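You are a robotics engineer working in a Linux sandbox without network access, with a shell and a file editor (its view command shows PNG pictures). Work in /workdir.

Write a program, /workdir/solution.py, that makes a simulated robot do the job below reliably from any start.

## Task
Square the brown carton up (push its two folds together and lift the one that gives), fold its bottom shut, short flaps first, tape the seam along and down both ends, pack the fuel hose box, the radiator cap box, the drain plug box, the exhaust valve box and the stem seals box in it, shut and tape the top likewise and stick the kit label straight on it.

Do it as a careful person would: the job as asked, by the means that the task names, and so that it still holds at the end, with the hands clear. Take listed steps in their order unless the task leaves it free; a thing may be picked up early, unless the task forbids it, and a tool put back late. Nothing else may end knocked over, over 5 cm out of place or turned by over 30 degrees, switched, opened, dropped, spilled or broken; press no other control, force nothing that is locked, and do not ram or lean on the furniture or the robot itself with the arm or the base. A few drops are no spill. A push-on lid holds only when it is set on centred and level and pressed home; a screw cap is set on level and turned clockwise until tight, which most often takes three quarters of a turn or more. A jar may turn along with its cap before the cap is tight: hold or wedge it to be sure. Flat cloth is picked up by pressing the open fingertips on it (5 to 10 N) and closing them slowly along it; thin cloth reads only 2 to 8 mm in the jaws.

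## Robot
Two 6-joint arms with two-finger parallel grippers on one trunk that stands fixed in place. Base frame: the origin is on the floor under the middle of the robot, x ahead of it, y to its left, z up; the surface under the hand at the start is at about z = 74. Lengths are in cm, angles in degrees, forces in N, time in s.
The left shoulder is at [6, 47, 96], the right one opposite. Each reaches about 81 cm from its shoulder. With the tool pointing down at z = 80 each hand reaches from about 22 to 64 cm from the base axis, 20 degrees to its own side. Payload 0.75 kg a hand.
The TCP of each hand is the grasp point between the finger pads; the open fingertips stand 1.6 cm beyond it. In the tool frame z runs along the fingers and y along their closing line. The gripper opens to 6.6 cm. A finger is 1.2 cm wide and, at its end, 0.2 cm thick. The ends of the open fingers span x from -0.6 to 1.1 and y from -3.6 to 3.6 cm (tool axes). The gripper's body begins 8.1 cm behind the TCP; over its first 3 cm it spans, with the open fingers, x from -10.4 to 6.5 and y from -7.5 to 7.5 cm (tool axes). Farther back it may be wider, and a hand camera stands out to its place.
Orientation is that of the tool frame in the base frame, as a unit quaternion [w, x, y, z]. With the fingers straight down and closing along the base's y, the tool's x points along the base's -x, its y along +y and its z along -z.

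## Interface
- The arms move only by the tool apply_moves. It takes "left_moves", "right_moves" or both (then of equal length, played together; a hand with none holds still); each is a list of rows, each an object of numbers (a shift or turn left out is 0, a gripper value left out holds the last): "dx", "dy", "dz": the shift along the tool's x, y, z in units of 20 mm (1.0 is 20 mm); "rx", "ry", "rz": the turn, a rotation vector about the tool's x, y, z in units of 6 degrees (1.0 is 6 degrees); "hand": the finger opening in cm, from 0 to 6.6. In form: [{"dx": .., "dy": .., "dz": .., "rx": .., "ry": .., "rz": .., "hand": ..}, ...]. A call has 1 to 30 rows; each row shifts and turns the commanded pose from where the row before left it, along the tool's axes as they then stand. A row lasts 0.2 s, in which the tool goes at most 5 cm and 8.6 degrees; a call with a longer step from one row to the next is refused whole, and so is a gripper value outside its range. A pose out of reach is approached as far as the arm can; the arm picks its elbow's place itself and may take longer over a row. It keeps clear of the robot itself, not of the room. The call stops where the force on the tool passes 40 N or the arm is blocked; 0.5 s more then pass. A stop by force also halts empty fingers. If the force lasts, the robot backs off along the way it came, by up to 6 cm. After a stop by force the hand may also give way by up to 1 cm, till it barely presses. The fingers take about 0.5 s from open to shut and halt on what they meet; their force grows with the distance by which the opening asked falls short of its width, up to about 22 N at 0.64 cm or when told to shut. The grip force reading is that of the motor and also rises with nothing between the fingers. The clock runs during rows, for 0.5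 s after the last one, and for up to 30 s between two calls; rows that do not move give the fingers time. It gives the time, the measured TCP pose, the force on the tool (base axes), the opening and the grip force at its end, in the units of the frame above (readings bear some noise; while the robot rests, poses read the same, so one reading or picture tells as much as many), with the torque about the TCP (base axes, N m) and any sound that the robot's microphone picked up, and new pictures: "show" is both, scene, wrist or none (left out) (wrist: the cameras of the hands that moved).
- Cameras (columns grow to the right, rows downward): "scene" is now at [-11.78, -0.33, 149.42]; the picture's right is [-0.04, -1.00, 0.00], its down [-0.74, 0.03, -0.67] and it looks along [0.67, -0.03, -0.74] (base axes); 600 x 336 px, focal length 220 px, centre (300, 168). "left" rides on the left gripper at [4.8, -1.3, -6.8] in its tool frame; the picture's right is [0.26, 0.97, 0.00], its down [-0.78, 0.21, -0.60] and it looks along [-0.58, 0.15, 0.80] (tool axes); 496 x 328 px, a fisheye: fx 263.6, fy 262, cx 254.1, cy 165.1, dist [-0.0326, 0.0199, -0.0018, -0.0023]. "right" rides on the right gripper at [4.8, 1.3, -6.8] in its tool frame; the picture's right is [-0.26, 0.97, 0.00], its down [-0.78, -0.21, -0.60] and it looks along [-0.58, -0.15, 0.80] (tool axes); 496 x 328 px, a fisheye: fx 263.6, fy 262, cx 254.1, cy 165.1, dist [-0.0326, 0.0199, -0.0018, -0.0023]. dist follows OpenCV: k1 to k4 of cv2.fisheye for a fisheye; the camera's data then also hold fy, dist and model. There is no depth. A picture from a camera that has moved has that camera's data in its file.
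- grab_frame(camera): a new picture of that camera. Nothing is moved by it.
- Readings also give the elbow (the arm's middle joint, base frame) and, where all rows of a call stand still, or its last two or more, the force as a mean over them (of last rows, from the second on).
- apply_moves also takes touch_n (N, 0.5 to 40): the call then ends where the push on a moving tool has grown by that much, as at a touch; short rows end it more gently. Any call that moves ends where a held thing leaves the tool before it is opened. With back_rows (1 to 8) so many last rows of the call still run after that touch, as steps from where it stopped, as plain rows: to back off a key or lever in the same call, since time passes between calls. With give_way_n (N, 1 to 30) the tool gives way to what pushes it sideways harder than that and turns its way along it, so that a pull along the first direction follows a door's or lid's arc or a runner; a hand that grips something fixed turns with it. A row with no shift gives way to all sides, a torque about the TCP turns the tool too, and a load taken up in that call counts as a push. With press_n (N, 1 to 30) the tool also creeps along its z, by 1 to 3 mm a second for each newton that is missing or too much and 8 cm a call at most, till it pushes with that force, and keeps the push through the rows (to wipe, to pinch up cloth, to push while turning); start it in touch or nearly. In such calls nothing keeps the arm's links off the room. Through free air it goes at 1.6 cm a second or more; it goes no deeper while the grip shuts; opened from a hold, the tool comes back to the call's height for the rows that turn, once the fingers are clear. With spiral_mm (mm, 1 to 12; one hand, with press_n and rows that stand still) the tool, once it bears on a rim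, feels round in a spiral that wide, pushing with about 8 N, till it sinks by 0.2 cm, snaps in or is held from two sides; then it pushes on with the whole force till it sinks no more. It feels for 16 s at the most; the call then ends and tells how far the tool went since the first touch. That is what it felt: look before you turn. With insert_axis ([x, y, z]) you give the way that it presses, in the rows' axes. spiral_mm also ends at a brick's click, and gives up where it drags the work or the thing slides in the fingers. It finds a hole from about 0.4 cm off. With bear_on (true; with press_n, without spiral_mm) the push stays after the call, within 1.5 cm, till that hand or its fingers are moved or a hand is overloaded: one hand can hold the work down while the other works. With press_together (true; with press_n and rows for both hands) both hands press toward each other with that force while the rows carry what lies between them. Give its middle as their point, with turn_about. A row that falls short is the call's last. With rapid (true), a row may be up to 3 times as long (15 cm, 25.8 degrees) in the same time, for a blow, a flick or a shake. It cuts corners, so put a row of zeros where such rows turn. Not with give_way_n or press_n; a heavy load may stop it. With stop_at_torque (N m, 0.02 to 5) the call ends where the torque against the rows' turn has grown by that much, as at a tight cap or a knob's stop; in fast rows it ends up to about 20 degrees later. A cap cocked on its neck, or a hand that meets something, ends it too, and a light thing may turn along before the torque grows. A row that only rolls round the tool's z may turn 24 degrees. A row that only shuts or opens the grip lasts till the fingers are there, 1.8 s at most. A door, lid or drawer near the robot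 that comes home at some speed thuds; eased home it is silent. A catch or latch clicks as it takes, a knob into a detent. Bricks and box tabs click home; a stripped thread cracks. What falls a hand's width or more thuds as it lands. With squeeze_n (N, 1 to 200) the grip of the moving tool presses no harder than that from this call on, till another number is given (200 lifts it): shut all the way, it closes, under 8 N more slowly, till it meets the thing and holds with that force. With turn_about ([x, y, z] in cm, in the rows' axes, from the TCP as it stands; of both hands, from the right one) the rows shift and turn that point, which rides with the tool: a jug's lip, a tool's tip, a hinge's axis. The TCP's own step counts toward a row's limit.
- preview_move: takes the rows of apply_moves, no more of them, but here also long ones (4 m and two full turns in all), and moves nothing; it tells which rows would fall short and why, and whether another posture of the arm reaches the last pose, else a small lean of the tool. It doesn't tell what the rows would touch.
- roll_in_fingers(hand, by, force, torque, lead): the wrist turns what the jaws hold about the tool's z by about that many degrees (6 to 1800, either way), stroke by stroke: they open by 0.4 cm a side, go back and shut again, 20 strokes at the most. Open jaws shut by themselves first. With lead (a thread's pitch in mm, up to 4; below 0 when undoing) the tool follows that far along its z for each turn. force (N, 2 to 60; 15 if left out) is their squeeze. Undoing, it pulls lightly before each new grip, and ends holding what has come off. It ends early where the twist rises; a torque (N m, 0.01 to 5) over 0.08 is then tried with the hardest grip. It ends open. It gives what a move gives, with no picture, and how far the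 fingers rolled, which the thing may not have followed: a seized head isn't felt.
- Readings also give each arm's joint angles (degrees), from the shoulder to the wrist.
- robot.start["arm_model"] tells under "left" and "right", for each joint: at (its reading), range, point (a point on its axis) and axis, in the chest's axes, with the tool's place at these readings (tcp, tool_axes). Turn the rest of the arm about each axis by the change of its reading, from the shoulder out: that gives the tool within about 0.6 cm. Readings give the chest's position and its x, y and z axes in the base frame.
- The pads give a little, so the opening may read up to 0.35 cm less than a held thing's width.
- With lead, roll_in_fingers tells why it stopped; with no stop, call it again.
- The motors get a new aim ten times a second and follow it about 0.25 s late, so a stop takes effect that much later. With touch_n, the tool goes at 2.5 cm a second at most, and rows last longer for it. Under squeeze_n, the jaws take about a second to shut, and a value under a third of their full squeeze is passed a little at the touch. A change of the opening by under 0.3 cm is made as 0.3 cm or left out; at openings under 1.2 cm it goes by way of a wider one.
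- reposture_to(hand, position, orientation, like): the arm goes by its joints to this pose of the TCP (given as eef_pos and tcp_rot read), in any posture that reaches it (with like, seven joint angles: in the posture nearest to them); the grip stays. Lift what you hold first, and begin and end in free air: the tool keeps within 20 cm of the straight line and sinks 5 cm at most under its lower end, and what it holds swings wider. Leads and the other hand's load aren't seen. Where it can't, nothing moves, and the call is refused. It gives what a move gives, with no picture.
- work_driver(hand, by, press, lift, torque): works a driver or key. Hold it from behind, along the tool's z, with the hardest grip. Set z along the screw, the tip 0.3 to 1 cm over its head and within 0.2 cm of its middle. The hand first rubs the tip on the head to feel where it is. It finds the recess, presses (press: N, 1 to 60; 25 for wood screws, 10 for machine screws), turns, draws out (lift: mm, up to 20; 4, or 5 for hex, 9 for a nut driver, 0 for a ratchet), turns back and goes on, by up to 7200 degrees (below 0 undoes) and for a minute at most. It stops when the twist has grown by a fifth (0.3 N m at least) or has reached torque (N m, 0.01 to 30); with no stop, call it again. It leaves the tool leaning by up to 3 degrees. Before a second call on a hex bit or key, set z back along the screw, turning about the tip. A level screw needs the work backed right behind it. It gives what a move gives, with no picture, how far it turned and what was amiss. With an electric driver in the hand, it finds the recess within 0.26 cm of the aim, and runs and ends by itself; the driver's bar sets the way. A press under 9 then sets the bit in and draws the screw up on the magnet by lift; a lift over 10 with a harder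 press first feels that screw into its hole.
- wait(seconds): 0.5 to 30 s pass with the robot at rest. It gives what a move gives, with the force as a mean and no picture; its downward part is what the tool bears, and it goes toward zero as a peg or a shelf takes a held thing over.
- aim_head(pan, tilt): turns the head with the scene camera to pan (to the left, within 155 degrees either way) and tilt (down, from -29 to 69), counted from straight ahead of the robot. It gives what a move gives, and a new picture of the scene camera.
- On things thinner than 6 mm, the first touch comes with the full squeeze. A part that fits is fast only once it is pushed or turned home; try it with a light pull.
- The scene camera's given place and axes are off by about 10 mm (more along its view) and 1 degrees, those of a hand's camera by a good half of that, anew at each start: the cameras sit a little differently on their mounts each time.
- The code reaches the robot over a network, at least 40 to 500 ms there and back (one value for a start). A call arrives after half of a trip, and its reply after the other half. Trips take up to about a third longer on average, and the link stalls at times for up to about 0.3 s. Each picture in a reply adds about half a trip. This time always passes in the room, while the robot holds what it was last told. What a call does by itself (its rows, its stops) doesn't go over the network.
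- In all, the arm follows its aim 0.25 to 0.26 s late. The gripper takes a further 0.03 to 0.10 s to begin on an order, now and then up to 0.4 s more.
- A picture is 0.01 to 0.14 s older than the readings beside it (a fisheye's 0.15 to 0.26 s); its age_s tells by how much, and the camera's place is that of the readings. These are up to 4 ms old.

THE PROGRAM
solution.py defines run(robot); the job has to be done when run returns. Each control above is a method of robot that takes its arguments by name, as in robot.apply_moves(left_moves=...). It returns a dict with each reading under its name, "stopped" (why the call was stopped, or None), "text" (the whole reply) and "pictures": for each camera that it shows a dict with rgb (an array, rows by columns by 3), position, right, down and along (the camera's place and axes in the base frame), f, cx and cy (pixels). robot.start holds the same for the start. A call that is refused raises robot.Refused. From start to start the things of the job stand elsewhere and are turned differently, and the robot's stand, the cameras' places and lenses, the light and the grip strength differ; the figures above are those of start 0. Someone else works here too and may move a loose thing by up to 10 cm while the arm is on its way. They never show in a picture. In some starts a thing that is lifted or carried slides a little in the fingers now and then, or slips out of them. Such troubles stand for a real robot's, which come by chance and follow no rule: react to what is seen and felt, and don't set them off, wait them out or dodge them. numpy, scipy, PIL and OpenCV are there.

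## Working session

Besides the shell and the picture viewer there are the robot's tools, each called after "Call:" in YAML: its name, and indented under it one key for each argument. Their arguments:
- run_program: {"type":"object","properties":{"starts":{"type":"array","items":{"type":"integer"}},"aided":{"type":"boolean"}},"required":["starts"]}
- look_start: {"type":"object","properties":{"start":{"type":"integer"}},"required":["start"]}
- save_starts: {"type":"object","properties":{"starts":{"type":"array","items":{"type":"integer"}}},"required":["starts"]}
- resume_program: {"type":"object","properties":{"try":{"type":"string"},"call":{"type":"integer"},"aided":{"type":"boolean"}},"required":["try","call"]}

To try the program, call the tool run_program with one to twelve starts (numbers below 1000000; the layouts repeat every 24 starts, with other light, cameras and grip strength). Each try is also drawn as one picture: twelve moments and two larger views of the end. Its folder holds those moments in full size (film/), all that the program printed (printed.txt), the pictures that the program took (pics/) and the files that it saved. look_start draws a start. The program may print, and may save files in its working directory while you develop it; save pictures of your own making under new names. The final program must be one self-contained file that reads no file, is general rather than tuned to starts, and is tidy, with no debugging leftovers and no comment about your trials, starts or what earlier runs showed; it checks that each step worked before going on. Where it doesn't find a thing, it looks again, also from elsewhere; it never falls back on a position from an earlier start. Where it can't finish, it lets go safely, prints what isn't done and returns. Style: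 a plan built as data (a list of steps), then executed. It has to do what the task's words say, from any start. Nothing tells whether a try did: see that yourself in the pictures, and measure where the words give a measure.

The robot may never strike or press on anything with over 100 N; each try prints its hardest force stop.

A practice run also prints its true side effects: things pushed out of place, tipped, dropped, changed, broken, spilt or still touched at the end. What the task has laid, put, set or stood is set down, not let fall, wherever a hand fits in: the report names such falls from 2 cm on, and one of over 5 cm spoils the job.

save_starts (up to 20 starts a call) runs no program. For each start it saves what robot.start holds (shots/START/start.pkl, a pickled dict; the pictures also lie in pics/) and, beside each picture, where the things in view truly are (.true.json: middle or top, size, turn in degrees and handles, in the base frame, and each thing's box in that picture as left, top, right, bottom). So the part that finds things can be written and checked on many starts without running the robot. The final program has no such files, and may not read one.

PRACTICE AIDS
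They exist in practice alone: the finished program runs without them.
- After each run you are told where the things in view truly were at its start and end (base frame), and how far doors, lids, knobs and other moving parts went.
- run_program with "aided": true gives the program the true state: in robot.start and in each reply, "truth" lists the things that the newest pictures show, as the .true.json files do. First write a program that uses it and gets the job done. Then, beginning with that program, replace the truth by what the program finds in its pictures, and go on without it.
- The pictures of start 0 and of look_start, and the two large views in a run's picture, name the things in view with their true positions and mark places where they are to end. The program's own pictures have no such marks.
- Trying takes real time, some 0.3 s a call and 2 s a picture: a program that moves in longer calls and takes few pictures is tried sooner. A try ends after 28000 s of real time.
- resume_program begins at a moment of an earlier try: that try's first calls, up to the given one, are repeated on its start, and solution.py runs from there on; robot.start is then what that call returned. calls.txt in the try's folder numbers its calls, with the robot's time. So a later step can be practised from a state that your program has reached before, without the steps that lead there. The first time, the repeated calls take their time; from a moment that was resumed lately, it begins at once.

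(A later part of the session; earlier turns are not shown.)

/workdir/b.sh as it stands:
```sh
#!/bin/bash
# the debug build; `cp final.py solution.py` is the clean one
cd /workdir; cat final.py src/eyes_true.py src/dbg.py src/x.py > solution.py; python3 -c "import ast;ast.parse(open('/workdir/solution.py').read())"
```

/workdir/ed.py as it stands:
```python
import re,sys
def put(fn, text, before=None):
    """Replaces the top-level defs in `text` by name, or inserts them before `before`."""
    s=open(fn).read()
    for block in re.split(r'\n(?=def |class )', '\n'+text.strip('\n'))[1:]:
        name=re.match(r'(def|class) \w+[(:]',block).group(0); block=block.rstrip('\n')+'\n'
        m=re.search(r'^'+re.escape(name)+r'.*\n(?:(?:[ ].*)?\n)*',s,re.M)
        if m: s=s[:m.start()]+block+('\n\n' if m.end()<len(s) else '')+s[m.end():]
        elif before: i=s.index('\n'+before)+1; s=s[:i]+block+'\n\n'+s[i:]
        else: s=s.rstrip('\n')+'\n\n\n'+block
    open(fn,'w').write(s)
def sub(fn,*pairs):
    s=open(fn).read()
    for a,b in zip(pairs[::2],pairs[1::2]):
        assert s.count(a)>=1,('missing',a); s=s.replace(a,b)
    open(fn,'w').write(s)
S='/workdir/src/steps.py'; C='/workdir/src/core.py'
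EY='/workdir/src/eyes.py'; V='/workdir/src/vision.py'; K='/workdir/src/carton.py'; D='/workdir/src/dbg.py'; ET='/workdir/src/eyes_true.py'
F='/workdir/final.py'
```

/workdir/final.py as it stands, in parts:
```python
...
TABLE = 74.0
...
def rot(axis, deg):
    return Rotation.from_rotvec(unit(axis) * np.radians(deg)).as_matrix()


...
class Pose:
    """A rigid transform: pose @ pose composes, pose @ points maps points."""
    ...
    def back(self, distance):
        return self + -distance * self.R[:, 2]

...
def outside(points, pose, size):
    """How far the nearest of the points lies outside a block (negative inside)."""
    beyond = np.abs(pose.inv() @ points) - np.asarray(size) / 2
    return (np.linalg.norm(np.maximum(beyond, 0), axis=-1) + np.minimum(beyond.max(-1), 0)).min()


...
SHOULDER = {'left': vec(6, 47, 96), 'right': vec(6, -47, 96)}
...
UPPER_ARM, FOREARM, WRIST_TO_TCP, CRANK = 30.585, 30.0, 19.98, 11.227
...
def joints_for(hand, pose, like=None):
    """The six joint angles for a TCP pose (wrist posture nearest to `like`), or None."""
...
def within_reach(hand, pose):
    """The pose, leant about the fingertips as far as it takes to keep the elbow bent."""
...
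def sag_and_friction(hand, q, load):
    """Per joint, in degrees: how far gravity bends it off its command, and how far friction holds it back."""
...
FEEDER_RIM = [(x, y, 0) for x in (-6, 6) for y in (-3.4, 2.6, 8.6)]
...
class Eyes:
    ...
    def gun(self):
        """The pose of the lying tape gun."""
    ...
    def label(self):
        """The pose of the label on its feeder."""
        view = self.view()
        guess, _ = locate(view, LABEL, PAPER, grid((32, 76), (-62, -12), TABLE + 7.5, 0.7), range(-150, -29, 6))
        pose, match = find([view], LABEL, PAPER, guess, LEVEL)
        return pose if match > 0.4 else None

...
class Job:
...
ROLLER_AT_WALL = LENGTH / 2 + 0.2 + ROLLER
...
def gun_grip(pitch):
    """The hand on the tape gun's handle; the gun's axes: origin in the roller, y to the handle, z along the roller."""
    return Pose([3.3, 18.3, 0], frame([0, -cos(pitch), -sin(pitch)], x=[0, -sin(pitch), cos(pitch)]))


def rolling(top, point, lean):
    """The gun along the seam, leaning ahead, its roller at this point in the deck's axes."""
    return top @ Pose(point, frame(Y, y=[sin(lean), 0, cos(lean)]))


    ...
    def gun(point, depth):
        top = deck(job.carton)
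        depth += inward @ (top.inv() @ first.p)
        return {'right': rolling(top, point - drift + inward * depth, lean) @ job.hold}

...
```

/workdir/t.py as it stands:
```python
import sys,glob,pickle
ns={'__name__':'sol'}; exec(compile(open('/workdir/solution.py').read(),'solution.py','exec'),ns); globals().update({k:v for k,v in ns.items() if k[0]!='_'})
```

Call:
run_program:
  starts: [5015,5000]
  aided: true

```text
start 5015: the program ran to its end; ended at 1213 s after 607 calls; force stops 0; side effects: none; picture: runs/137_start5015/film.png
truly, at the start (base frame, cm): brown carton middle [31.6, 13.2, 74.2], turned -80.0 degrees; fuel hose box middle [39.7, 31.8, 76.0], turned -177.0 degrees; brown carton inside top [27.2, 12.4, 82.8], turned -80.0 degrees; radiator cap box middle [43.3, 39.6, 76.0], turned -22.0 degrees; drain plug box middle [30.8, 42.0, 75.3], turned 29.0 degrees; exhaust valve box middle [50.9, 14.6, 75.4], turned -79.0 degrees; stem seals box middle [26.5, 31.2, 75.1], turned -96.0 degrees; kit label middle [43.4, -32.4, 81.5], turned -65.0 degrees; label feeder middle [45.8, -31.3, 77.7], turned -65.0 degrees; red tape gun middle [30.0, -34.6, 76.9], turned 90.0 degrees; brown carton left wall middle [31.1, 16.6, 74.9], turned to 2.0 degrees (shut 90.0, open 0.0); brown carton left top flap middle [39.9, 18.1, 74.9], turned to 0.0 degrees (shut 90.0, open 0.0); brown carton left bottom flap middle [22.2, 15.2, 74.9], turned to 0.0 degrees (shut 90.0, open 0.0); brown carton front top flap middle [40.9, 14.7, 74.2], turned to 0.0 degrees (shut 90.0, open 0.0); brown carton front bottom flap middle [22.4, 11.6, 74.2], turned to 0.0 degrees (shut 90.0, open 0.0)
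truly, at the end (base frame, cm): brown carton middle [41.4, 3.9, 79.2], turned -41.0 degrees; fuel hose box middle [34.3, -2.9, 76.5], turned -131.0 degrees; brown carton inside top [35.7, -2.6, 74.8], turned -41.0 degrees; radiator cap box middle [29.3, 1.3, 79.3], turned 49.0 degrees; drain plug box middle [29.0, 1.1, 76.0], turned 50.0 degrees; exhaust valve box middle [37.2, -6.0, 76.0], turned -131.0 degrees; stem seals box middle [34.3, -3.7, 79.6], turned -132.0 degrees; kit label middle [32.4, -6.0, 84.5], turned -131.0 degrees; red tape gun middle [29.2, -34.6, 76.9], turned 89.0 degrees; label feeder middle [45.8, -31.3, 77.7], turned -65.0 degrees; brown carton back top flap middle [33.3, -6.3, 84.3], turned to 90.2 degrees (shut 90.0, open 0.0); brown carton right top flap middle [41.8, -8.1, 83.9], turned to 90.0 degrees (shut 90.0, open 0.0); brown carton back wall middle [30.5, -9.6, 79.2], turned to 92.2 degrees (shut 90.0, open 0.0); brown carton right wall middle [45.1, -10.8, 79.2], turned to 87.8 degrees (shut 90.0, open 0.0); brown carton left top flap middle [30.1, 2.4, 83.9], turned to 89.9 degrees (shut 90.0, open 0.0); brown carton left wall middle [26.7, 5.1, 79.2], turned to 87.8 degrees (shut 90.0, open 0.0)
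truly, parts that move: brown carton left wall turns from 90 (shut) to 0 (open) degrees: 2 at the start, 2 to 113.2 on the way, 87.8 at the end; brown carton left top flap turns from 90 (shut) to 0 (open) degrees: 0 at the start, -65.6 to 96.8 on the way, 89.9 at the end; brown carton left bottom flap turns from 90 (shut) to 0 (open) degrees: 0 at the start, -10.8 to 163.8 on the way, 89.7 at the end; brown carton front top flap turns from 90 (shut) to 0 (open) degrees: 0 at the start, -61.9 to 90.3 on the way, 90.2 at the end; brown carton front bottom flap turns from 90 (shut) to 0 (open) degrees: 0 at the start, -3.3 to 90.4 on the way, 90 at the end; brown carton right wall turns from 90 (shut) to 0 (open) degrees: 2 at the start, 2 to 113.2 on the way, 87.8 at the end; brown carton back wall turns from 90 (shut) to 0 (open) degrees: 178 at the start, 66.8 to 178 on the way, 92.2 at the end; brown carton back bottom flap turns from 90 (shut) to 0 (open) degrees: 0 at the start, -6.1 to 90.4 on the way, 90 at the end

start 5000: the program ran to its end; ended at 1271 s after 591 calls; force stops 0; side effects: none; picture: runs/137_start5000/film.png
truly, at the start (base frame, cm): brown carton middle [47.9, 1.1, 74.2], turned -89.0 degrees; fuel hose box middle [54.7, 47.5, 76.0], turned -164.0 degrees; brown carton inside top [43.4, 1.0, 82.8], turned -89.0 degrees; radiator cap box middle [38.3, 34.1, 76.0], turned 63.0 degrees; drain plug box middle [39.3, 20.2, 75.3], turned -126.0 degrees; exhaust valve box middle [64.4, 30.7, 75.4], turned 114.0 degrees; stem seals box middle [68.0, 14.7, 75.1], turned -94.0 degrees; kit label middle [59.8, -43.7, 81.5], turned -95.0 degrees; brown carton back bottom flap middle [38.8, -16.1, 75.2], turned to 0.0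 degrees (shut 90.0, open 0.0); brown carton front bottom flap middle [38.5, 0.9, 74.2], turned to 0.0 degrees (shut 90.0, open 0.0); brown carton back wall middle [48.2, -15.9, 75.2], turned to 178.0 degrees (shut 90.0, open 0.0); brown carton left bottom flap middle [38.8, 4.5, 74.9], turned to 0.0 degrees (shut 90.0, open 0.0); brown carton left wall middle [47.8, 4.6, 74.9], turned to 2.0 degrees (shut 90.0, open 0.0); brown carton back top flap middle [57.6, -15.7, 75.2], turned to 0.0 degrees (shut 90.0, open 0.0); brown carton front top flap middle [57.3, 1.3, 74.2], turned to 0.0 degrees (shut 90.0, open 0.0); brown carton left top flap middle [56.8, 4.8, 74.9], turned to 0.0 degrees (shut 90.0, open 0.0)
truly, at the end (base frame, cm): brown carton middle [40.7, -2.1, 79.2], turned -39.0 degrees; fuel hose box middle [33.7, -9.0, 76.3], turned -129.0 degrees; brown carton inside top [35.2, -8.8, 74.8], turned -39.0 degrees; radiator cap box middle [29.1, -5.0, 79.3], turned 50.0 degrees; drain plug box middle [29.2, -5.1, 76.0], turned -129.0 degrees; exhaust valve box middle [37.7, -12.4, 76.1], turned -129.0 degrees; stem seals box middle [34.3, -9.2, 79.4], turned 50.0 degrees; kit label middle [32.9, -12.6, 84.5], turned -130.0 degrees; brown carton back top flap middle [32.7, -12.4, 84.3], turned to 90.2 degrees (shut 90.0, open 0.0); brown carton right top flap middle [41.4, -14.0, 83.4], turned to 96.9 degrees (shut 90.0, open 0.0); brown carton back wall middle [30.0, -15.7, 79.2], turned to 91.3 degrees (shut 90.0, open 0.0); brown carton right wall middle [44.8, -16.7, 79.2], turned to 88.7 degrees (shut 90.0, open 0.0); red tape gun middle [44.5, -48.0, 76.9], turned 94.0 degrees; brown carton front top flap middle [38.0, -5.4, 84.3], turned to 90.2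 degrees (shut 90.0, open 0.0); brown carton left top flap middle [29.3, -3.8, 83.9], turned to 89.9 degrees (shut 90.0, open 0.0); brown carton back bottom flap middle [32.7, -12.4, 74.2], turned to 90.0 degrees (shut 90.0, open 0.0)
truly, parts that move: brown carton back bottom flap turns from 90 (shut) to 0 (open) degrees: 0 at the start, -4.8 to 90.5 on the way, 90 at the end; brown carton front bottom flap turns from 90 (shut) to 0 (open) degrees: 0 at the start, -1.5 to 90.5 on the way, 90 at the end; brown carton back wall turns from 90 (shut) to 0 (open) degrees: 178 at the start, 73.3 to 178 on the way, 91.3 at the end; brown carton left bottom flap turns from 90 (shut) to 0 (open) degrees: 0 at the start, -9.3 to 164.9 on the way, 89.7 at the end; brown carton left wall turns from 90 (shut) to 0 (open) degrees: 2 at the start, 2 to 106.7 on the way, 88.7 at the end; brown carton back top flap turns from 90 (shut) to 0 (open) degrees: 0 at the start, -60.5 to 90.5 on the way, 90.2 at the end; brown carton front top flap turns from 90 (shut) to 0 (open) degrees: 0 at the start, -60.2 to 90.3 on the way, 90.2 at the end; brown carton left top flap turns from 90 (shut) to 0 (open) degrees: 0 at the start, -62.2 to 97.4 on the way, 89.9 at the end
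```

```bash
cd /workdir; grep -n -B3 -A3 '!!\|TROUBLE' runs/137_start5015/printed.txt | cut -c1-230 | head -60; echo ======; grep -n -A1 '!!\|TROUBLE' runs/137_start5000/printed.txt | cut -c1-230 | head -30
```

```text
89-  tape r [-10.   -0.1   1.4] e[-0.5 -0.4] ln5 c[-0.6 -0.1] lag 1.5 |rrrr [-2.8 -0.2  1.4] e[-0.4 -0. ] ln5 c[-0.4  0.2] lag 1.5 |rrr [ 3.2 -0.2  1.4] e[-0.4 -0.3] ln5 c[-0.4  0.2] lag 1.5 |rrrr
90-@505 t1014 10 tape_along_seam
91-  tape r [13.6  1.  -2.1] e[-1.1 -1.2] ln54 c[-0.3  0.4] lag 0.9 |rr
92:   !! stop at call 528 row 20 (right hand): the arm was blocked; the commanded pose is 
93-@534 t1072 10 tape_near_end
94-@538 t1082 10 tear_tape_off
95-@546 t1103 10 lay_gun_down
96-     T: p [35.9 -2.7 79.2] yaw 139 tilt 0 sq 88 B[] T[r90 b90 l90] 
97-@552 t1116 10 check_tape
98-   EYE label  [-0.8 -0.2  0.  -0.4] 
99:TROUBLE take_label:1879 anchor:307 _answer:54 it found no way there; nothing moved
100-     T: p [35.9 -2.7 79.2] yaw 139 tilt 0 sq 88 B[] T[r90 b90 l90] 
101-   EYE laid_label  None 
102-label off [12.4 25.6 -2.8] 66 
======
```

```bash
cd /workdir && sed -n '/^def choose_site/,/^# -* handling/p' final.py; grep -l "blocked" runs/1[12]*/printed.txt runs/13*/printed.txt | tr '\n' ' '
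```

```text
def choose_site(gun, label):
    """Where the flat carton is opened: the right hand must fit in between it and the gun and the label's feeder."""
    off_feeder = [y + (37.5 if abs(x - 46) < 4 else 32) for x, y, _ in label @ FEEDER_RIM]
    return Pose([46, max(gun.p[1] + 30, *off_feeder, -2), TABLE])


def choose_bench(gun, label):
    """Where the carton is taped and packed: turned so that the gun at its far end stays clear of the feeder."""
    bench = Pose([35.5, max(gun.p[1] + 19, label.p[1] + 22, -8), TABLE], rot(Z, 140))
    for turn in range(11):
        turned = bench.turned(Z, turn, bench @ (ROLLER_AT_WALL * X))
        if outside(label @ FEEDER_RIM, turned @ Pose(-23.5 * X), (9, 5, 30)) > 2.3:
            break
    return turned


# ---------------------------------------------------------------- handling the boxes
runs/112_start0/printed.txt runs/112_start1/printed.txt runs/112_start5/printed.txt runs/113_start1/printed.txt runs/115_start11/printed.txt runs/118_start14/printed.txt runs/119_start23/printed.txt runs/126_start2039/printed.txt runs/136_start5015/printed.txt runs/137_start5015/printed.txt 
```

```bash
cd /workdir && cat > tq.py <<'E'
import numpy as np
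np.set_printoptions(precision=2,suppress=True,linewidth=200)
from final import *
for y0,yaw in ((-2,139),(-0.7,151),(-9,141)):
  top=Pose([35.8,y0,84.3],rot(Z,yaw)); print('bench',y0,yaw)
  for x,z,lean in [(11,1.5,8),(14.5,4,15),(15,3,55),(ROLLER_AT_WALL,-0.9,55),(ROLLER_AT_WALL,-4.7,55),(ROLLER_AT_WALL+1.5,-4.7,55),(18,-3,35),(24,1,20),(22,10,0)]:
    P=rolling(top,(x,0,z),lean)@gun_grip(46); P2=within_reach('right',P)
    q=joints_for('right',P2); print((x,z,lean),P.p,q.round(),sag_and_friction('right',q,1)[0][1].round(2), np.linalg.norm(P.back(WRIST_TO_TCP).p-SHOULDER['right']).round(1))
E
python3 tq.py; sed -n '/^# -* the label/,/^# -* after a trouble/p' final.py
```

```text
bench -2 139
(11, 1.5, 8) [ 28.04   4.74 104.38] [ 75.  16.  84. -35.  45.  40.] 1.9 48.9
(14.5, 4, 15) [ 23.69   8.53 106.83] [ 83.  23.  68. -40.  59.  40.] 2.01 53.2
(15, 3, 55) [ 14.59  16.43 100.5 ] [ 99.  56.  34. -68.  82.  26.] 2.35 62.0
(13.6, -0.9, 55) [15.65 15.52 96.6 ] [ 98.  58.  36. -67.  83.  30.] 2.34 60.3
(13.6, -4.7, 55) [15.65 15.52 92.8 ] [ 98.  62.  36. -67.  82.  33.] 2.36 59.9
(15.1, -4.7, 55) [14.52 16.5  92.8 ] [ 99.  62.  36. -68.  80.  34.] 2.37 61.0
(18, -3, 35) [16.33 14.92 98.18] [ 95.  49.  44. -55.  76.  40.] 2.3 58.1
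(24, 1, 20) [ 15.3   15.82 103.63] [ 94.  45.  38. -44.  75.  40.] 2.31 59.0
(22, 10, 0) [ 21.69  10.27 112.6 ] [ 82.  23.  57. -27.  62.  38.] 2.05 55.9
bench -0.7 151
(11, 1.5, 8) [ 26.81   4.28 104.38] [ 73.  12.  89. -24.  36.  23.] 1.84 47.0
(14.5, 4, 15) [ 21.76   7.08 106.83] [ 83.  16.  80. -35.  48.  31.] 1.89 49.9
(15, 3, 55) [ 11.23  12.92 100.5 ] [102.  43.  58. -68.  76.  33.] 2.18 55.6
(13.6, -0.9, 55) [12.45 12.24 96.6 ] [101.  43.  66. -70.  73.  40.] 2.16 53.9
(13.6, -4.7, 55) [12.45 12.24 92.8 ] [101.  46.  67. -72.  71.  45.] 2.17 53.4
(15.1, -4.7, 55) [11.14 12.97 92.8 ] [103.  48.  63. -71.  73.  43.] 2.2 54.4
(18, -3, 35) [13.24 11.8  98.18] [ 98.  34.  72. -59.  61.  45.] 2.1 52.3
(24, 1, 20) [ 12.05  12.47 103.63] [ 96.  29.  67. -45.  59.  41.] 2.09 53.6
(22, 10, 0) [ 19.44   8.37 112.6 ] [ 81.  15.  69. -18.  53.  26.] 1.91 52.9
bench -9 141
(11, 1.5, 8) [ 27.81  -2.53 104.38] [ 72.   3. 102. -35.  38.  38.] 1.58 42.5
(14.5, 4, 15) [ 23.33   1.1  106.83] [ 82.   8.  91. -42.  52.  43.] 1.67 46.4
(15, 3, 55) [ 13.96   8.68 100.5 ] [101.  39.  65. -67.  83.  39.] 2.05 54.1
(13.6, -0.9, 55) [15.05  7.8  96.6 ] [100.  39.  72. -69.  79.  45.] 2.02 52.3
(13.6, -4.7, 55) [15.05  7.8  92.8 ] [100.  43.  74. -70.  77.  50.] 2.04 51.8
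(15.1, -4.7, 55) [13.89  8.75 92.8 ] [101.  45.  70. -69.  79.  49.] 2.07 52.9
(18, -3, 35) [15.75  7.23 98.18] [ 96.  30.  79. -59.  67.  53.] 1.95 50.2
(24, 1, 20) [ 14.69   8.09 103.63] [ 95.  23.  75. -49.  63.  51.] 1.94 51.4
(22, 10, 0) [ 21.27   2.77 112.6 ] [ 81.   6.  81. -26.  54.  38.] 1.69 49.6
# ---------------------------------------------------------------- the label

LABEL_SPOT = Pose([0, 4.4, 0], rot(Z, 90))
WRIST_FLIP = vec(0, 0, 0, 180, 0, 180)


def label_grip(pitch):
    """The hand on the label's free end; the label's axes: origin in its middle, y away from that end."""
    return tip_at([0, -4.1, 0], rot(X, -pitch) @ rot(Z, 15) @ frame(Y, x=-X))


def over_feeder(label):
    return label @ (label_grip(15) + vec(0, 2, 14))


def take_label(job):
    """Pinches the label's free end and peels it off its feeder."""
    rig = job.rig
    if job.has_label:
        return
    rig.move({'right': PARKED['right']}, speed=22, grip={'right': OPEN})
    job.see_label()
    above = within_reach('right', job.label @ (label_grip(20) + vec(0, -4, 12)))
    rig.anchor('right', above, wrap(joints_for('right', above) + WRIST_FLIP))
    rig.move({'right': job.label @ (label_grip(36) + vec(0, -4, 3))}, speed=6)
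    label = job.eyes.near_label(job.label)
    require(label, 'the label is not seen on its feeder')
    rig.grip({'right': 3.5})
    rig.move({'right': [label @ (label_grip(36) + vec(0, back, 0.3)) for back in (-4, -0.3)]}, speed=4)
    rig.grip({'right': 0}, squeeze_n=200)
    job.has_label = True
    rig.move({'right': over_feeder(label)}, speed=5)


def lay_label(job):
    """Lines the label up over the carton; the left hand then tacks it on and the right one lets go."""
    rig = job.rig
    aim = spot = deck(job.see_carton()) @ LABEL_SPOT
    way = straight(rig.aim['right'], spot @ (label_grip(25) + 11 * Z))
    rig.move({'right': way})
    for _ in range(3):
        rig.move({'right': aim @ (label_grip(25) + 3.5 * Z)}, speed=4)
        seen = job.glance(lambda: job.eyes.laid_label(spot @ Pose(1.8 * Z, rot(X, -17))))
        job.has_label = bool(seen)
        require(seen, 'the label is not in the hand')
        if near(level(seen), level(spot), 1.2, 3):
            break
        aim = level(spot) @ level(seen).inv() @ aim
        rig.move({'right': aim @ (label_grip(25) + 7 * Z)}, speed=6)
    rig.move({'right': aim @ (label_grip(25) + 3.5 * Z)}, speed=4)
    finger = tip_at(spot @ (3 * Y), deck(job.carton).R @ leaning(Y, 40))
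    rig.move({'left': [finger + vec(0, 8, 10), finger + 4 * Z]}, grip={'left': 2.5})
    rig.press(lambda depth: {'left': finger + -depth * Z}, 1, 3, 1.2)
    job.has_label = False
    rig.grip({'right': 1.5})
    rig.move({'right': rig.aim['right'] + -4 * spot.R[:, 1]}, speed=3)
    rig.move({'left': [finger + 6 * Z, READY['left']]})
    rig.move({'right': way[::-1]})
    rig.anchor('right', READY['right'])


def is_labelled(job):
    return bool(job.glance(lambda: job.eyes.laid_label(deck(job.carton) @ LABEL_SPOT)))


def see_laid_label(job):
    """The label on the carton, and where it should be."""
    spot = deck(job.see_carton()) @ LABEL_SPOT
    return job.search('the label', lambda: job.eyes.laid_label(spot)), spot


def press_label(job):
    """Presses the label on in its middle and at both ends."""
    rig = job.rig
    label, _ = see_laid_label(job)
    for y in (0, -3.8, 3.8):
        at = tip_at(label @ (y * Y), deck(job.carton).R @ frame(-Z, x=X))
        rig.move({'right': at + 3 * Z}, grip={'right': 3.5})
        rig.press(lambda depth: {'right': at + -depth * Z}, 1, 3, 1.2)
        rig.move({'right': at + 3 * Z})
    rig.move({'right': [rig.aim['right'] + 5 * Z, READY['right']]})
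    require(Pose.gap(*see_laid_label(job))[1] < 6, 'the label is askew')


# ---------------------------------------------------------------- after a trouble
```

```bash
cd /workdir && python3 - <<'E'
from ed import *
F='final.py'
sub(F,'''    """Where the carton is taped and packed: turned so that the gun at its far end stays clear of the feeder."""
    bench = Pose([35.5, max(gun.p[1] + 19, label.p[1] + 22, -8), TABLE], rot(Z, 140))
    for turn in range(11):
        turned = bench.turned(Z, turn, bench @ (ROLLER_AT_WALL * X))
        if outside(label @ FEEDER_RIM, turned @ Pose(-23.5 * X), (9, 5, 30)) > 2.3:
''','''    """Where the carton is taped and packed: turned to keep the gun within easy reach and clear of the feeder."""
    aside = max(gun.p[1] + 27, label.p[1] + 30, 0)
    bench = Pose([35.5, aside - 8, TABLE], rot(Z, 140))
    for turn in range(11):
        turned = bench.turned(Z, turn, bench @ (ROLLER_AT_WALL * X))
        if turn >= 1.8 * (aside - 1.5) and outside(label @ FEEDER_RIM, turned @ Pose(-23.5 * X), (9, 5, 30)) > 2.3:
''')
E
./b.sh && ./dry.py 131 2>&1 | tail | cut -c1-200; cp final.py solution.py
```

```text
3 true_up 2 left true_up:1381 [72.0, 27.0, 61.0, -8.0, 90.0, 173.0]
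dry ok _start2027 1028 39216.873 149
3 true_up 4 left true_up:1381 [70.0, 14.0, 81.0, -8.0, 80.0, 171.0]
dry ok _start2030 1056 37774.855 150
3 true_up 2 left true_up:1381 [71.0, 14.0, 81.0, -11.0, 83.0, 173.0]
dry ok _start2056 1100 40848.336 150
3 true_up 2 left true_up:1381 [69.0, 15.0, 80.0, -7.0, 82.0, 173.0]
dry ok _start2063 1112 41274.329 149
```

Call:
run_program:
  starts: [5030,5039,5054,5063,5016,5017,5018,5019,5020,5021]

```text
start 5030: the program ran to its end; ended at 1414 s after 570 calls; force stops 0; side effects: none; picture: runs/138_start5030/film.png
truly, at the start (base frame, cm): brown carton middle [43.5, 13.5, 74.2], turned -90.0 degrees; fuel hose box middle [38.9, 54.5, 76.0], turned 36.0 degrees; brown carton inside top [39.0, 13.5, 82.8], turned -90.0 degrees; radiator cap box middle [53.1, 38.1, 76.0], turned -91.0 degrees; drain plug box middle [64.7, 33.7, 75.3], turned 153.0 degrees; exhaust valve box middle [33.4, 32.0, 75.4], turned 139.0 degrees; stem seals box middle [28.2, 46.9, 75.1], turned -84.0 degrees; kit label middle [58.5, -35.5, 81.5], turned -90.0 degrees; brown carton back bottom flap middle [34.1, -3.5, 75.2], turned to 0.0 degrees (shut 90.0, open 0.0); brown carton front bottom flap middle [34.1, 13.5, 74.2], turned to 0.0 degrees (shut 90.0, open 0.0); brown carton back wall middle [43.5, -3.5, 75.2], turned to 178.0 degrees (shut 90.0, open 0.0); brown carton left bottom flap middle [34.5, 17.0, 74.9], turned to 0.0 degrees (shut 90.0, open 0.0); brown carton left wall middle [43.5, 17.0, 74.9], turned to 2.0 degrees (shut 90.0, open 0.0); brown carton back top flap middle [52.9, -3.5, 75.2], turned to 0.0 degrees (shut 90.0, open 0.0); brown carton front top flap middle [52.9, 13.5, 74.2], turned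 to 0.0 degrees (shut 90.0, open 0.0); brown carton left top flap middle [52.5, 17.0, 74.9], turned to 0.0 degrees (shut 90.0, open 0.0)
truly, at the end (base frame, cm): brown carton middle [41.1, 6.3, 79.2], turned -31.0 degrees; fuel hose box middle [35.5, -1.5, 76.5], turned 59.0 degrees; brown carton inside top [36.6, -1.1, 74.8], turned -31.0 degrees; radiator cap box middle [30.1, 1.5, 79.3], turned -120.0 degrees; drain plug box middle [30.2, 1.3, 76.0], turned -121.0 degrees; exhaust valve box middle [39.0, -4.0, 76.0], turned -120.0 degrees; stem seals box middle [36.0, -2.3, 79.6], turned 59.0 degrees; kit label middle [33.9, -4.7, 84.5], turned -119.0 degrees; red tape gun middle [35.2, -35.0, 76.9], turned 90.0 degrees; brown carton back top flap middle [34.9, -5.2, 84.3], turned to 89.9 degrees (shut 90.0, open 0.0); brown carton back wall middle [32.7, -8.9, 79.2], turned to 92.1 degrees (shut 90.0, open 0.0); brown carton left top flap middle [30.2, 2.9, 83.9], turned to 89.9 degrees (shut 90.0, open 0.0); brown carton right top flap middle [43.6, -5.5, 83.2], turned to 99.2 degrees (shut 90.0, open 0.0); brown carton front top flap middle [38.9, 2.6, 84.3], turned to 90.2 degrees (shut 90.0, open 0.0); brown carton left wall middle [26.4, 5.0, 79.2], turned to 87.9 degrees (shut 90.0, open 0.0); brown carton right wall middle [47.3, -7.6, 79.2], turned to 87.9 degrees (shut 90.0, open 0.0)
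truly, parts that move: brown carton back bottom flap turns from 90 (shut) to 0 (open) degrees: 0 at the start, -5.3 to 90.4 on the way, 90 at the end; brown carton front bottom flap turns from 90 (shut) to 0 (open) degrees: 0 at the start, -1.5 to 90.5 on the way, 90 at the end; brown carton back wall turns from 90 (shut) to 0 (open) degrees: 178 at the start, 72.8 to 178 on the way, 92.1 at the end; brown carton left bottom flap turns from 90 (shut) to 0 (open) degrees: 0 at the start, -10.9 to 165.8 on the way, 89.7 at the end; brown carton left wall turns from 90 (shut) to 0 (open) degrees: 2 at the start, 2 to 107.2 on the way, 87.9 at the end; brown carton back top flap turns from 90 (shut) to 0 (open) degrees: 0 at the start, -60.1 to 90.5 on the way, 89.9 at the end; brown carton front top flap turns from 90 (shut) to 0 (open) degrees: 0 at the start, -59.3 to 90.3 on the way, 90.2 at the end; brown carton left top flap turns from 90 (shut) to 0 (open) degrees: 0 at the start, -64.8 to 97.6 on the way, 89.9 at the end
The job is done.

start 5039: the program ran to its end; ended at 1306 s after 606 calls; force stops 1, the hardest at 47 N; side effects: none; picture: runs/138_start5039/film.png
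truly, at the start (base frame, cm): brown carton middle [31.6, 13.2, 74.2], turned -80.0 degrees; fuel hose box middle [39.7, 31.8, 76.0], turned -177.0 degrees; brown carton inside top [27.2, 12.4, 82.8], turned -80.0 degrees; radiator cap box middle [43.3, 39.6, 76.0], turned -22.0 degrees; drain plug box middle [30.8, 42.0, 75.3], turned 29.0 degrees; exhaust valve box middle [50.9, 14.6, 75.4], turned -79.0 degrees; stem seals box middle [26.5, 31.2, 75.1], turned -96.0 degrees; kit label middle [43.4, -32.4, 81.5], turned -65.0 degrees; label feeder middle [45.8, -31.3, 77.7], turned -65.0 degrees; red tape gun middle [30.0, -34.6, 76.9], turned 90.0 degrees; brown carton left top flap middle [39.9, 18.1, 74.9], turned to 0.0 degrees (shut 90.0, open 0.0); brown carton left wall middle [31.1, 16.6, 74.9], turned to 2.0 degrees (shut 90.0, open 0.0); brown carton left bottom flap middle [22.2, 15.2, 74.9], turned to 0.0 degrees (shut 90.0, open 0.0); brown carton front top flap middle [40.9, 14.7, 74.2], turned to 0.0 degrees (shut 90.0, open 0.0); brown carton front bottom flap middle [22.4, 11.6, 74.2], turned to 0.0 degrees (shut 90.0, open 0.0)
truly, at the end (base frame, cm): brown carton middle [41.0, 6.0, 79.2], turned -31.0 degrees; fuel hose box middle [35.1, -2.0, 76.5], turned -121.0 degrees; brown carton inside top [36.5, -1.4, 74.8], turned -31.0 degrees; radiator cap box middle [29.8, 1.5, 79.3], turned 59.0 degrees; drain plug box middle [30.0, 1.3, 76.0], turned 59.0 degrees; exhaust valve box middle [38.8, -3.8, 76.0], turned -121.0 degrees; stem seals box middle [35.4, -2.2, 79.6], turned -121.0 degrees; kit label middle [33.9, -5.2, 84.5], turned -121.0 degrees; red tape gun middle [29.7, -34.4, 76.9], turned 90.0 degrees; label feeder middle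 [45.8, -31.3, 77.7], turned -65.0 degrees; brown carton back top flap middle [34.7, -5.4, 84.3], turned to 90.1 degrees (shut 90.0, open 0.0); brown carton back wall middle [32.5, -9.1, 79.2], turned to 92.1 degrees (shut 90.0, open 0.0); brown carton right top flap middle [43.4, -5.8, 83.3], turned to 97.8 degrees (shut 90.0, open 0.0); brown carton left top flap middle [30.1, 2.7, 83.9], turned to 90.0 degrees (shut 90.0, open 0.0); brown carton front top flap middle [38.8, 2.3, 84.3], turned to 90.2 degrees (shut 90.0, open 0.0); brown carton left wall middle [26.3, 4.8, 79.2], turned to 87.9 degrees (shut 90.0, open 0.0)
truly, parts that move: brown carton left top flap turns from 90 (shut) to 0 (open) degrees: 0 at the start, -66 to 98.4 on the way, 90 at the end; brown carton left wall turns from 90 (shut) to 0 (open) degrees: 2 at the start, 2 to 114.6 on the way, 87.9 at the end; brown carton left bottom flap turns from 90 (shut) to 0 (open) degrees: 0 at the start, -11.2 to 167.8 on the way, 89.7 at the end; brown carton front top flap turns from 90 (shut) to 0 (open) degrees: 0 at the start, -60.6 to 90.3 on the way, 90.2 at the end; brown carton front bottom flap turns from 90 (shut) to 0 (open) degrees: 0 at the start, -2.7 to 90.5 on the way, 90 at the end; brown carton back bottom flap turns from 90 (shut) to 0 (open) degrees: 0 at the start, -5.4 to 90.4 on the way, 90 at the end; brown carton back wall turns from 90 (shut) to 0 (open) degrees: 178 at the start, 65.4 to 178 on the way, 92.1 at the end; brown carton back top flap turns from 90 (shut) to 0 (open) degrees: 0 at the start, -59.6 to 90.5 on the way, 90.1 at the end
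Trouble trying to square the carton up: a move was stopped: stopped in row 1 (left hand): the force on the tool passed its limit at 47 N (the readings are from after the stop); the commanded pose is now the measured one.
The job is done.

start 5054: the program ran to its end; ended at 1453 s after 643 calls; force stops 0; side effects: none; picture: runs/138_start5054/film.png
truly, at the start (base frame, cm): brown carton middle [43.5, 13.5, 74.2], turned -90.0 degrees; fuel hose box middle [38.9, 54.5, 76.0], turned 36.0 degrees; brown carton inside top [39.0, 13.5, 82.8], turned -90.0 degrees; radiator cap box middle [53.1, 38.1, 76.0], turned -91.0 degrees; drain plug box middle [64.7, 33.7, 75.3], turned 153.0 degrees; exhaust valve box middle [33.4, 32.0, 75.4], turned 139.0 degrees; stem seals box middle [28.2, 46.9, 75.1], turned -84.0 degrees; kit label middle [58.5, -35.5, 81.5], turned -90.0 degrees; brown carton back bottom flap middle [34.1, -3.5, 75.2], turned to 0.0 degrees (shut 90.0, open 0.0); brown carton back wall middle [43.5, -3.5, 75.2], turned to 178.0 degrees (shut 90.0, open 0.0); brown carton front bottom flap middle [34.1, 13.5, 74.2], turned to 0.0 degrees (shut 90.0, open 0.0); brown carton left bottom flap middle [34.5, 17.0, 74.9], turned to 0.0 degrees (shut 90.0, open 0.0); brown carton left wall middle [43.5, 17.0, 74.9], turned to 2.0 degrees (shut 90.0, open 0.0); brown carton back top flap middle [52.9, -3.5, 75.2], turned to 0.0 degrees (shut 90.0, open 0.0); brown carton front top flap middle [52.9, 13.5, 74.2], turned to 0.0 degrees (shut 90.0, open 0.0); brown carton left top flap middle [52.5, 17.0, 74.9], turned to 0.0 degrees (shut 90.0, open 0.0)
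truly, at the end (base frame, cm): brown carton middle [39.0, 7.5, 79.2], turned -32.0 degrees; fuel hose box middle [33.1, -0.1, 76.5], turned 58.0 degrees; brown carton inside top [34.4, 0.2, 74.8], turned -32.0 degrees; radiator cap box middle [27.7, 3.3, 79.3], turned 57.0 degrees; drain plug box middle [28.1, 3.3, 76.0], turned -124.0 degrees; exhaust valve box middle [36.6, -2.5, 76.0], turned 58.0 degrees; stem seals box middle [33.4, -0.6, 79.6], turned 57.0 degrees; kit label middle [31.8, -3.6, 84.5], turned -124.0 degrees; red tape gun middle [34.2, -34.6, 76.9], turned 90.0 degrees; brown carton left top flap middle [28.1, 4.4, 83.9], turned to 89.9 degrees (shut 90.0, open 0.0); brown carton front top flap middle [36.7, 3.9, 84.3], turned to 90.2 degrees (shut 90.0, open 0.0); brown carton back top flap middle [32.5, -3.8, 84.3], turned to 90.1 degrees (shut 90.0, open 0.0); brown carton back wall middle [30.2, -7.4, 79.2], turned to 92.0 degrees (shut 90.0, open 0.0); brown carton right top flap middle [41.2, -4.3, 83.9], turned to 89.9 degrees (shut 90.0, open 0.0); brown carton left wall middle [24.3, 6.6, 79.2], turned to 88.0 degrees (shut 90.0, open 0.0); brown carton right wall middle [44.9, -6.5, 79.2], turned to 88.0 degrees (shut 90.0, open 0.0)
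truly, parts that move: brown carton back bottom flap turns from 90 (shut) to 0 (open) degrees: 0 at the start, -5.1 to 90.3 on the way, 90 at the end; brown carton back wall turns from 90 (shut) to 0 (open) degrees: 178 at the start, 69 to 178 on the way, 92 at the end; brown carton front bottom flap turns from 90 (shut) to 0 (open) degrees: 0 at the start, -3.6 to 90.5 on the way, 90 at the end; brown carton left bottom flap turns from 90 (shut) to 0 (open) degrees: 0 at the start, -11.6 to 165.8 on the way, 89.7 at the end; brown carton left wall turns from 90 (shut) to 0 (open) degrees: 2 at the start, 2 to 111 on the way, 88 at the end; brown carton back top flap turns from 90 (shut) to 0 (open) degrees: 0 at the start, -60.3 to 90.3 on the way, 90.1 at the end; brown carton front top flap turns from 90 (shut) to 0 (open) degrees: 0 at the start, -59.2 to 90.3 on the way, 90.2 at the end; brown carton left top flap turns from 90 (shut) to 0 (open) degrees: 0 at the start, -66.8 to 95.5 on the way, 89.9 at the end
Trouble trying to shut and tape its top: the tape does not stick.
The job is done.

start 5063: the program ran to its end; ended at 638 s after 316 calls; force stops 1, the hardest at 40 N; side effects: none; picture: runs/138_start5063/film.png
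truly, at the start (base frame, cm): brown carton middle [31.6, 13.2, 74.2], turned -80.0 degrees; fuel hose box middle [39.7, 31.8, 76.0], turned -177.0 degrees; brown carton inside top [27.2, 12.4, 82.8], turned -80.0 degrees; radiator cap box middle [43.4, 39.6, 76.0], turned -22.0 degrees; drain plug box middle [30.9, 42.0, 75.3], turned 29.0 degrees; exhaust valve box middle [50.9, 14.6, 75.4], turned -79.0 degrees; stem seals box middle [26.5, 31.2, 75.1], turned -96.0 degrees; kit label middle [43.4, -32.4, 81.5], turned -65.0 degrees; label feeder middle [45.8, -31.3, 77.7], turned -65.0 degrees; red tape gun middle [30.0, -34.7, 76.9], turned 90.0 degrees; brown carton left top flap middle [39.9, 18.1, 74.9], turned to 0.0 degrees (shut 90.0, open 0.0); brown carton left wall middle [31.1, 16.6, 74.9], turned to 2.0 degrees (shut 90.0, open 0.0); brown carton front top flap middle [40.9, 14.7, 74.2], turned to 0.0 degrees (shut 90.0, open 0.0); brown carton left bottom flap middle [22.2, 15.1, 74.9], turned to 0.0 degrees (shut 90.0, open 0.0); brown carton front bottom flap middle [22.4, 11.6, 74.2], turned to 0.0 degrees (shut 90.0, open 0.0)
truly, at the end (base frame, cm): brown carton middle [33.5, -7.7, 87.6], turned -29.0 degrees; fuel hose box middle [44.5, 56.1, 76.0], turned -179.0 degrees; brown carton inside top [37.7, -0.1, 92.1], turned -29.0 degrees; radiator cap box middle [30.2, 60.1, 76.0], turned -89.0 degrees; drain plug box middle [30.3, 70.0, 75.3], turned 1.0 degrees; exhaust valve box middle [42.2, 68.2, 75.4], turned -90.0 degrees; stem seals box middle [52.1, 70.0, 75.1], turned -90.0 degrees; kit label middle [43.4, -32.4, 81.5], turned -65.0 degrees; brown carton front bottom flap middle [35.2, -4.6, 95.3], turned to 53.4 degrees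 (shut 90.0, open 0.0); red tape gun middle [30.5, -34.7, 76.9], turned 90.0 degrees; brown carton back bottom flap middle [40.8, 4.1, 95.3], turned to 53.6 degrees (shut 90.0, open 0.0); label feeder middle [45.8, -31.3, 77.7], turned -65.0 degrees; brown carton left bottom flap middle [31.0, 3.5, 91.5], turned to 101.1 degrees (shut 90.0, open 0.0); brown carton left wall middle [27.4, 5.7, 87.6], turned to 87.7 degrees (shut 90.0, open 0.0); brown carton back wall middle [42.5, 7.2, 87.6], turned to 92.3 degrees (shut 90.0, open 0.0); brown carton right bottom flap middle [45.0, -4.0, 91.5], turned to 101.1 degrees (shut 90.0, open 0.0)
truly, parts that move: brown carton left top flap turns from 90 (shut) to 0 (open) degrees: 0 at the start, -0.1 to 0 on the way, -0.1 at the end; brown carton left wall turns from 90 (shut) to 0 (open) degrees: 2 at the start, 2 to 110.1 on the way, 87.7 at the end; brown carton front top flap turns from 90 (shut) to 0 (open) degrees: 0 at the start, -0.3 to 4.8 on the way, 1 at the end; brown carton left bottom flap turns from 90 (shut) to 0 (open) degrees: 0 at the start, -11.1 to 167.3 on the way, 101.1 at the end; brown carton front bottom flap turns from 90 (shut) to 0 (open) degrees: 0 at the start, -1.5 to 90.6 on the way, 53.4 at the end; brown carton right wall turns from 90 (shut) to 0 (open) degrees: 2 at the start, 2 to 110.1 on the way, 87.7 at the end; brown carton back wall turns from 90 (shut) to 0 (open) degrees: 178 at the start, 69.9 to 178 on the way, 92.3 at the end; brown carton back top flap turns from 90 (shut) to 0 (open) degrees: 0 at the start, -3.8 to 1.4 on the way, -0.1 at the end
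Trouble trying to make room for the carton: a move was stopped: stopped in row 1 (left hand): the force on the tool passed its limit at 40 N (the readings are from after the stop); the commanded pose is now the measured one.
Trouble trying to shut and tape its bottom: a move was stopped: stopped in row 19 (right hand): the arm was blocked; the commanded pose is now the measured one.
Trouble trying to shut and tape its bottom: a move was stopped: stopped in row 20 (right hand): the arm was blocked; the commanded pose is now the measured one.
Trouble trying to shut and tape its bottom: a move was stopped: stopped in row 21 (right hand): the arm was blocked; the commanded pose is now the measured one.
Trouble trying to shut and tape its bottom: a move was stopped: stopped in row 21 (right hand): the arm was blocked; the commanded pose is now the measured one.
Trouble trying to shut and tape its bottom: a move was stopped: stopped in row 21 (right hand): the arm was blocked; the commanded pose is now the measured one.
Trouble trying to shut and tape its bottom: a move was stopped: stopped in row 24 (right hand): the arm was blocked; the commanded pose is now the measured one.
Not done: shut and tape its bottom; turn it over; pack the drain plug box; pack the exhaust valve box; pack the fuel hose box; pack the radiator cap box; pack the stem seals box; shut and tape its top; lay the label on it; press the label on; put the tape gun back.

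start 5016: the program ran to its end; ended at 1165 s after 606 calls; force stops 1, the hardest at 40 N; side effects: none; picture: runs/138_start5016/film.png
truly, at the start (base frame, cm): brown carton middle [28.2, 3.3, 74.2], turned -86.0 degrees; fuel hose box middle [32.9, 42.8, 76.0], turned -5.0 degrees; brown carton inside top [23.7, 3.0, 82.8], turned -86.0 degrees; radiator cap box middle [38.2, 30.0, 76.0], turned -171.0 degrees; drain plug box middle [27.4, 25.6, 75.3], turned -78.0 degrees; exhaust valve box middle [51.4, -2.0, 75.4], turned -96.0 degrees; stem seals box middle [52.0, 32.1, 75.1], turned -68.0 degrees; kit label middle [43.5, -40.1, 81.5], turned -114.0 degrees; brown carton back top flap middle [38.6, -13.1, 75.2], turned to 0.0 degrees (shut 90.0, open 0.0); brown carton back wall middle [29.2, -13.6, 75.2], turned to 178.0 degrees (shut 90.0, open 0.0); brown carton front top flap middle [37.5, 3.9, 74.2], turned to 0.0 degrees (shut 90.0, open 0.0); brown carton left top flap middle [36.9, 7.4, 74.9], turned to 0.0 degrees (shut 90.0, open 0.0); brown carton left wall middle [28.0, 6.8, 74.9], turned to 2.0 degrees (shut 90.0, open 0.0); brown carton back bottom flap middle [19.9, -14.2, 75.2], turned to 0.0 degrees (shut 90.0, open 0.0); brown carton front bottom flap middle [18.8, 2.7, 74.2], turned to 0.0 degrees (shut 90.0, open 0.0); brown carton left bottom flap middle [19.0, 6.3, 74.9], turned to 0.0 degrees (shut 90.0, open 0.0)
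truly, at the end (base frame, cm): brown carton middle [39.9, -2.3, 79.2], turned -40.0 degrees; fuel hose box middle [32.5, -9.2, 76.5], turned 50.0 degrees; brown carton inside top [34.2, -8.9, 74.8], turned -40.0 degrees; radiator cap box middle [27.7, -5.3, 79.3], turned -129.0 degrees; drain plug box middle [27.8, -5.4, 76.0], turned -130.0 degrees; exhaust valve box middle [35.8, -12.1, 76.0], turned -129.0 degrees; stem seals box middle [32.7, -10.0, 79.6], turned -130.0 degrees; kit label middle [31.1, -11.8, 84.5], turned -130.0 degrees; brown carton back top flap middle [31.7, -12.5, 84.3], turned to 89.9 degrees (shut 90.0, open 0.0); red tape gun middle [28.3, -43.7, 76.9], turned 98.0 degrees; brown carton right top flap middle [40.3, -14.2, 83.5], turned to 95.6 degrees (shut 90.0, open 0.0); brown carton back wall middle [28.9, -15.7, 79.2], turned to 91.4 degrees (shut 90.0, open 0.0); label feeder middle [46.0, -41.2, 77.7], turned -114.0 degrees; brown carton right wall middle [43.6, -16.9, 79.2], turned to 88.6 degrees (shut 90.0, open 0.0); brown carton front top flap middle [37.0, -5.6, 84.3], turned to 90.2 degrees (shut 90.0, open 0.0); brown carton left top flap middle [28.4, -3.8, 83.9], turned to 89.9 degrees (shut 90.0, open 0.0)
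truly, parts that move: brown carton back top flap turns from 90 (shut) to 0 (open) degrees: 0 at the start, -60.7 to 90.5 on the way, 89.9 at the end; brown carton back wall turns from 90 (shut) to 0 (open) degrees: 178 at the start, 65.5 to 178 on the way, 91.4 at the end; brown carton front top flap turns from 90 (shut) to 0 (open) degrees: 0 at the start, -58.9 to 90.3 on the way, 90.2 at the end; brown carton left top flap turns from 90 (shut) to 0 (open) degrees: 0 at the start, -63.9 to 98.1 on the way, 89.9 at the end; brown carton left wall turns from 90 (shut) to 0 (open) degrees: 2 at the start, 2 to 114.5 on the way, 88.6 at the end; brown carton back bottom flap turns from 90 (shut) to 0 (open) degrees: 0 at the start, -4.8 to 90.5 on the way, 90 at the end; brown carton front bottom flap turns from 90 (shut) to 0 (open) degrees: 0 at the start, -3 to 90.5 on the way, 90 at the end; brown carton left bottom flap turns from 90 (shut) to 0 (open) degrees: 0 at the start, -10.6 to 164.7 on the way, 89.7 at the end
Trouble trying to make room for the carton: a move was stopped: stopped in row 4 (left hand): the force on the tool passed its limit at 40 N (the readings are from after the stop); the commanded pose is now the measured one.
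The job is done.

start 5017: the program ran to its end; ended at 1360 s after 580 calls; force stops 0; side effects: none; picture: runs/138_start5017/film.png
truly, at the start (base frame, cm): fuel hose box middle [43.6, 32.1, 76.0], turned -37.0 degrees; brown carton inside top [41.0, -3.5, 82.8], turned -104.0 degrees; radiator cap box middle [38.1, 45.1, 76.0], turned 112.0 degrees; drain plug box middle [34.7, 22.9, 75.3], turned 1.0 degrees; exhaust valve box middle [52.3, 15.8, 75.4], turned 106.0 degrees; stem seals box middle [31.3, 31.8, 75.1], turned 11.0 degrees; kit label middle [55.9, -44.1, 81.5], turned -66.0 degrees; brown carton front bottom flap middle [36.3, -2.3, 74.2], turned to 0.0 degrees (shut 90.0, open 0.0); brown carton left bottom flap middle [37.5, 1.0, 74.9], turned to 0.0 degrees (shut 90.0, open 0.0); brown carton back bottom flap middle [32.2, -18.9, 75.2], turned to 0.0 degrees (shut 90.0, open 0.0); brown carton left wall middle [46.2, -1.1, 74.9], turned to 2.0 degrees (shut 90.0, open 0.0); brown carton back wall middle [41.4, -21.1, 75.2], turned to 178.0 degrees (shut 90.0, open 0.0); brown carton front top flap middle [54.5, -6.8, 74.2], turned to 0.0 degrees (shut 90.0, open 0.0); brown carton left top flap middle [54.9, -3.3, 74.9], turned to 0.0 degrees (shut 90.0, open 0.0); brown carton back top flap middle [50.5, -23.3, 75.2], turned to 0.0 degrees (shut 90.0, open 0.0); red tape gun middle [37.1, -47.2, 76.9], turned 70.0 degrees
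truly, at the end (base frame, cm): brown carton middle [40.7, -2.7, 79.2], turned -40.0 degrees; fuel hose box middle [33.7, -9.9, 76.3], turned 50.0 degrees; brown carton inside top [35.1, -9.3, 74.8], turned -40.0 degrees; radiator cap box middle [28.9, -6.0, 79.3], turned -129.0 degrees; drain plug box middle [29.3, -5.9, 76.0], turned 51.0 degrees; exhaust valve box middle [37.6, -13.1, 76.1], turned -130.0 degrees; stem seals box middle [34.1, -10.1, 79.4], turned 50.0 degrees; kit label middle [32.5, -12.9, 84.5], turned -129.0 degrees; brown carton back top flap middle [32.7, -12.9, 84.3], turned to 90.2 degrees (shut 90.0, open 0.0); brown carton right top flap middle [41.3, -14.6, 83.3], turned to 98.8 degrees (shut 90.0, open 0.0); brown carton back wall middle [29.9, -16.2, 79.2], turned to 91.6 degrees (shut 90.0, open 0.0); red tape gun middle [38.4, -47.3, 76.9], turned 70.0 degrees; brown carton right wall middle [44.6, -17.3, 79.2], turned to 88.4 degrees (shut 90.0, open 0.0); brown carton front top flap middle [37.9, -6.0, 84.3], turned to 90.2 degrees (shut 90.0, open 0.0); brown carton left top flap middle [29.4, -4.3, 83.9], turned to 89.9 degrees (shut 90.0, open 0.0); brown carton back bottom flap middle [32.7, -12.9, 74.2], turned to 90.0 degrees (shut 90.0, open 0.0)
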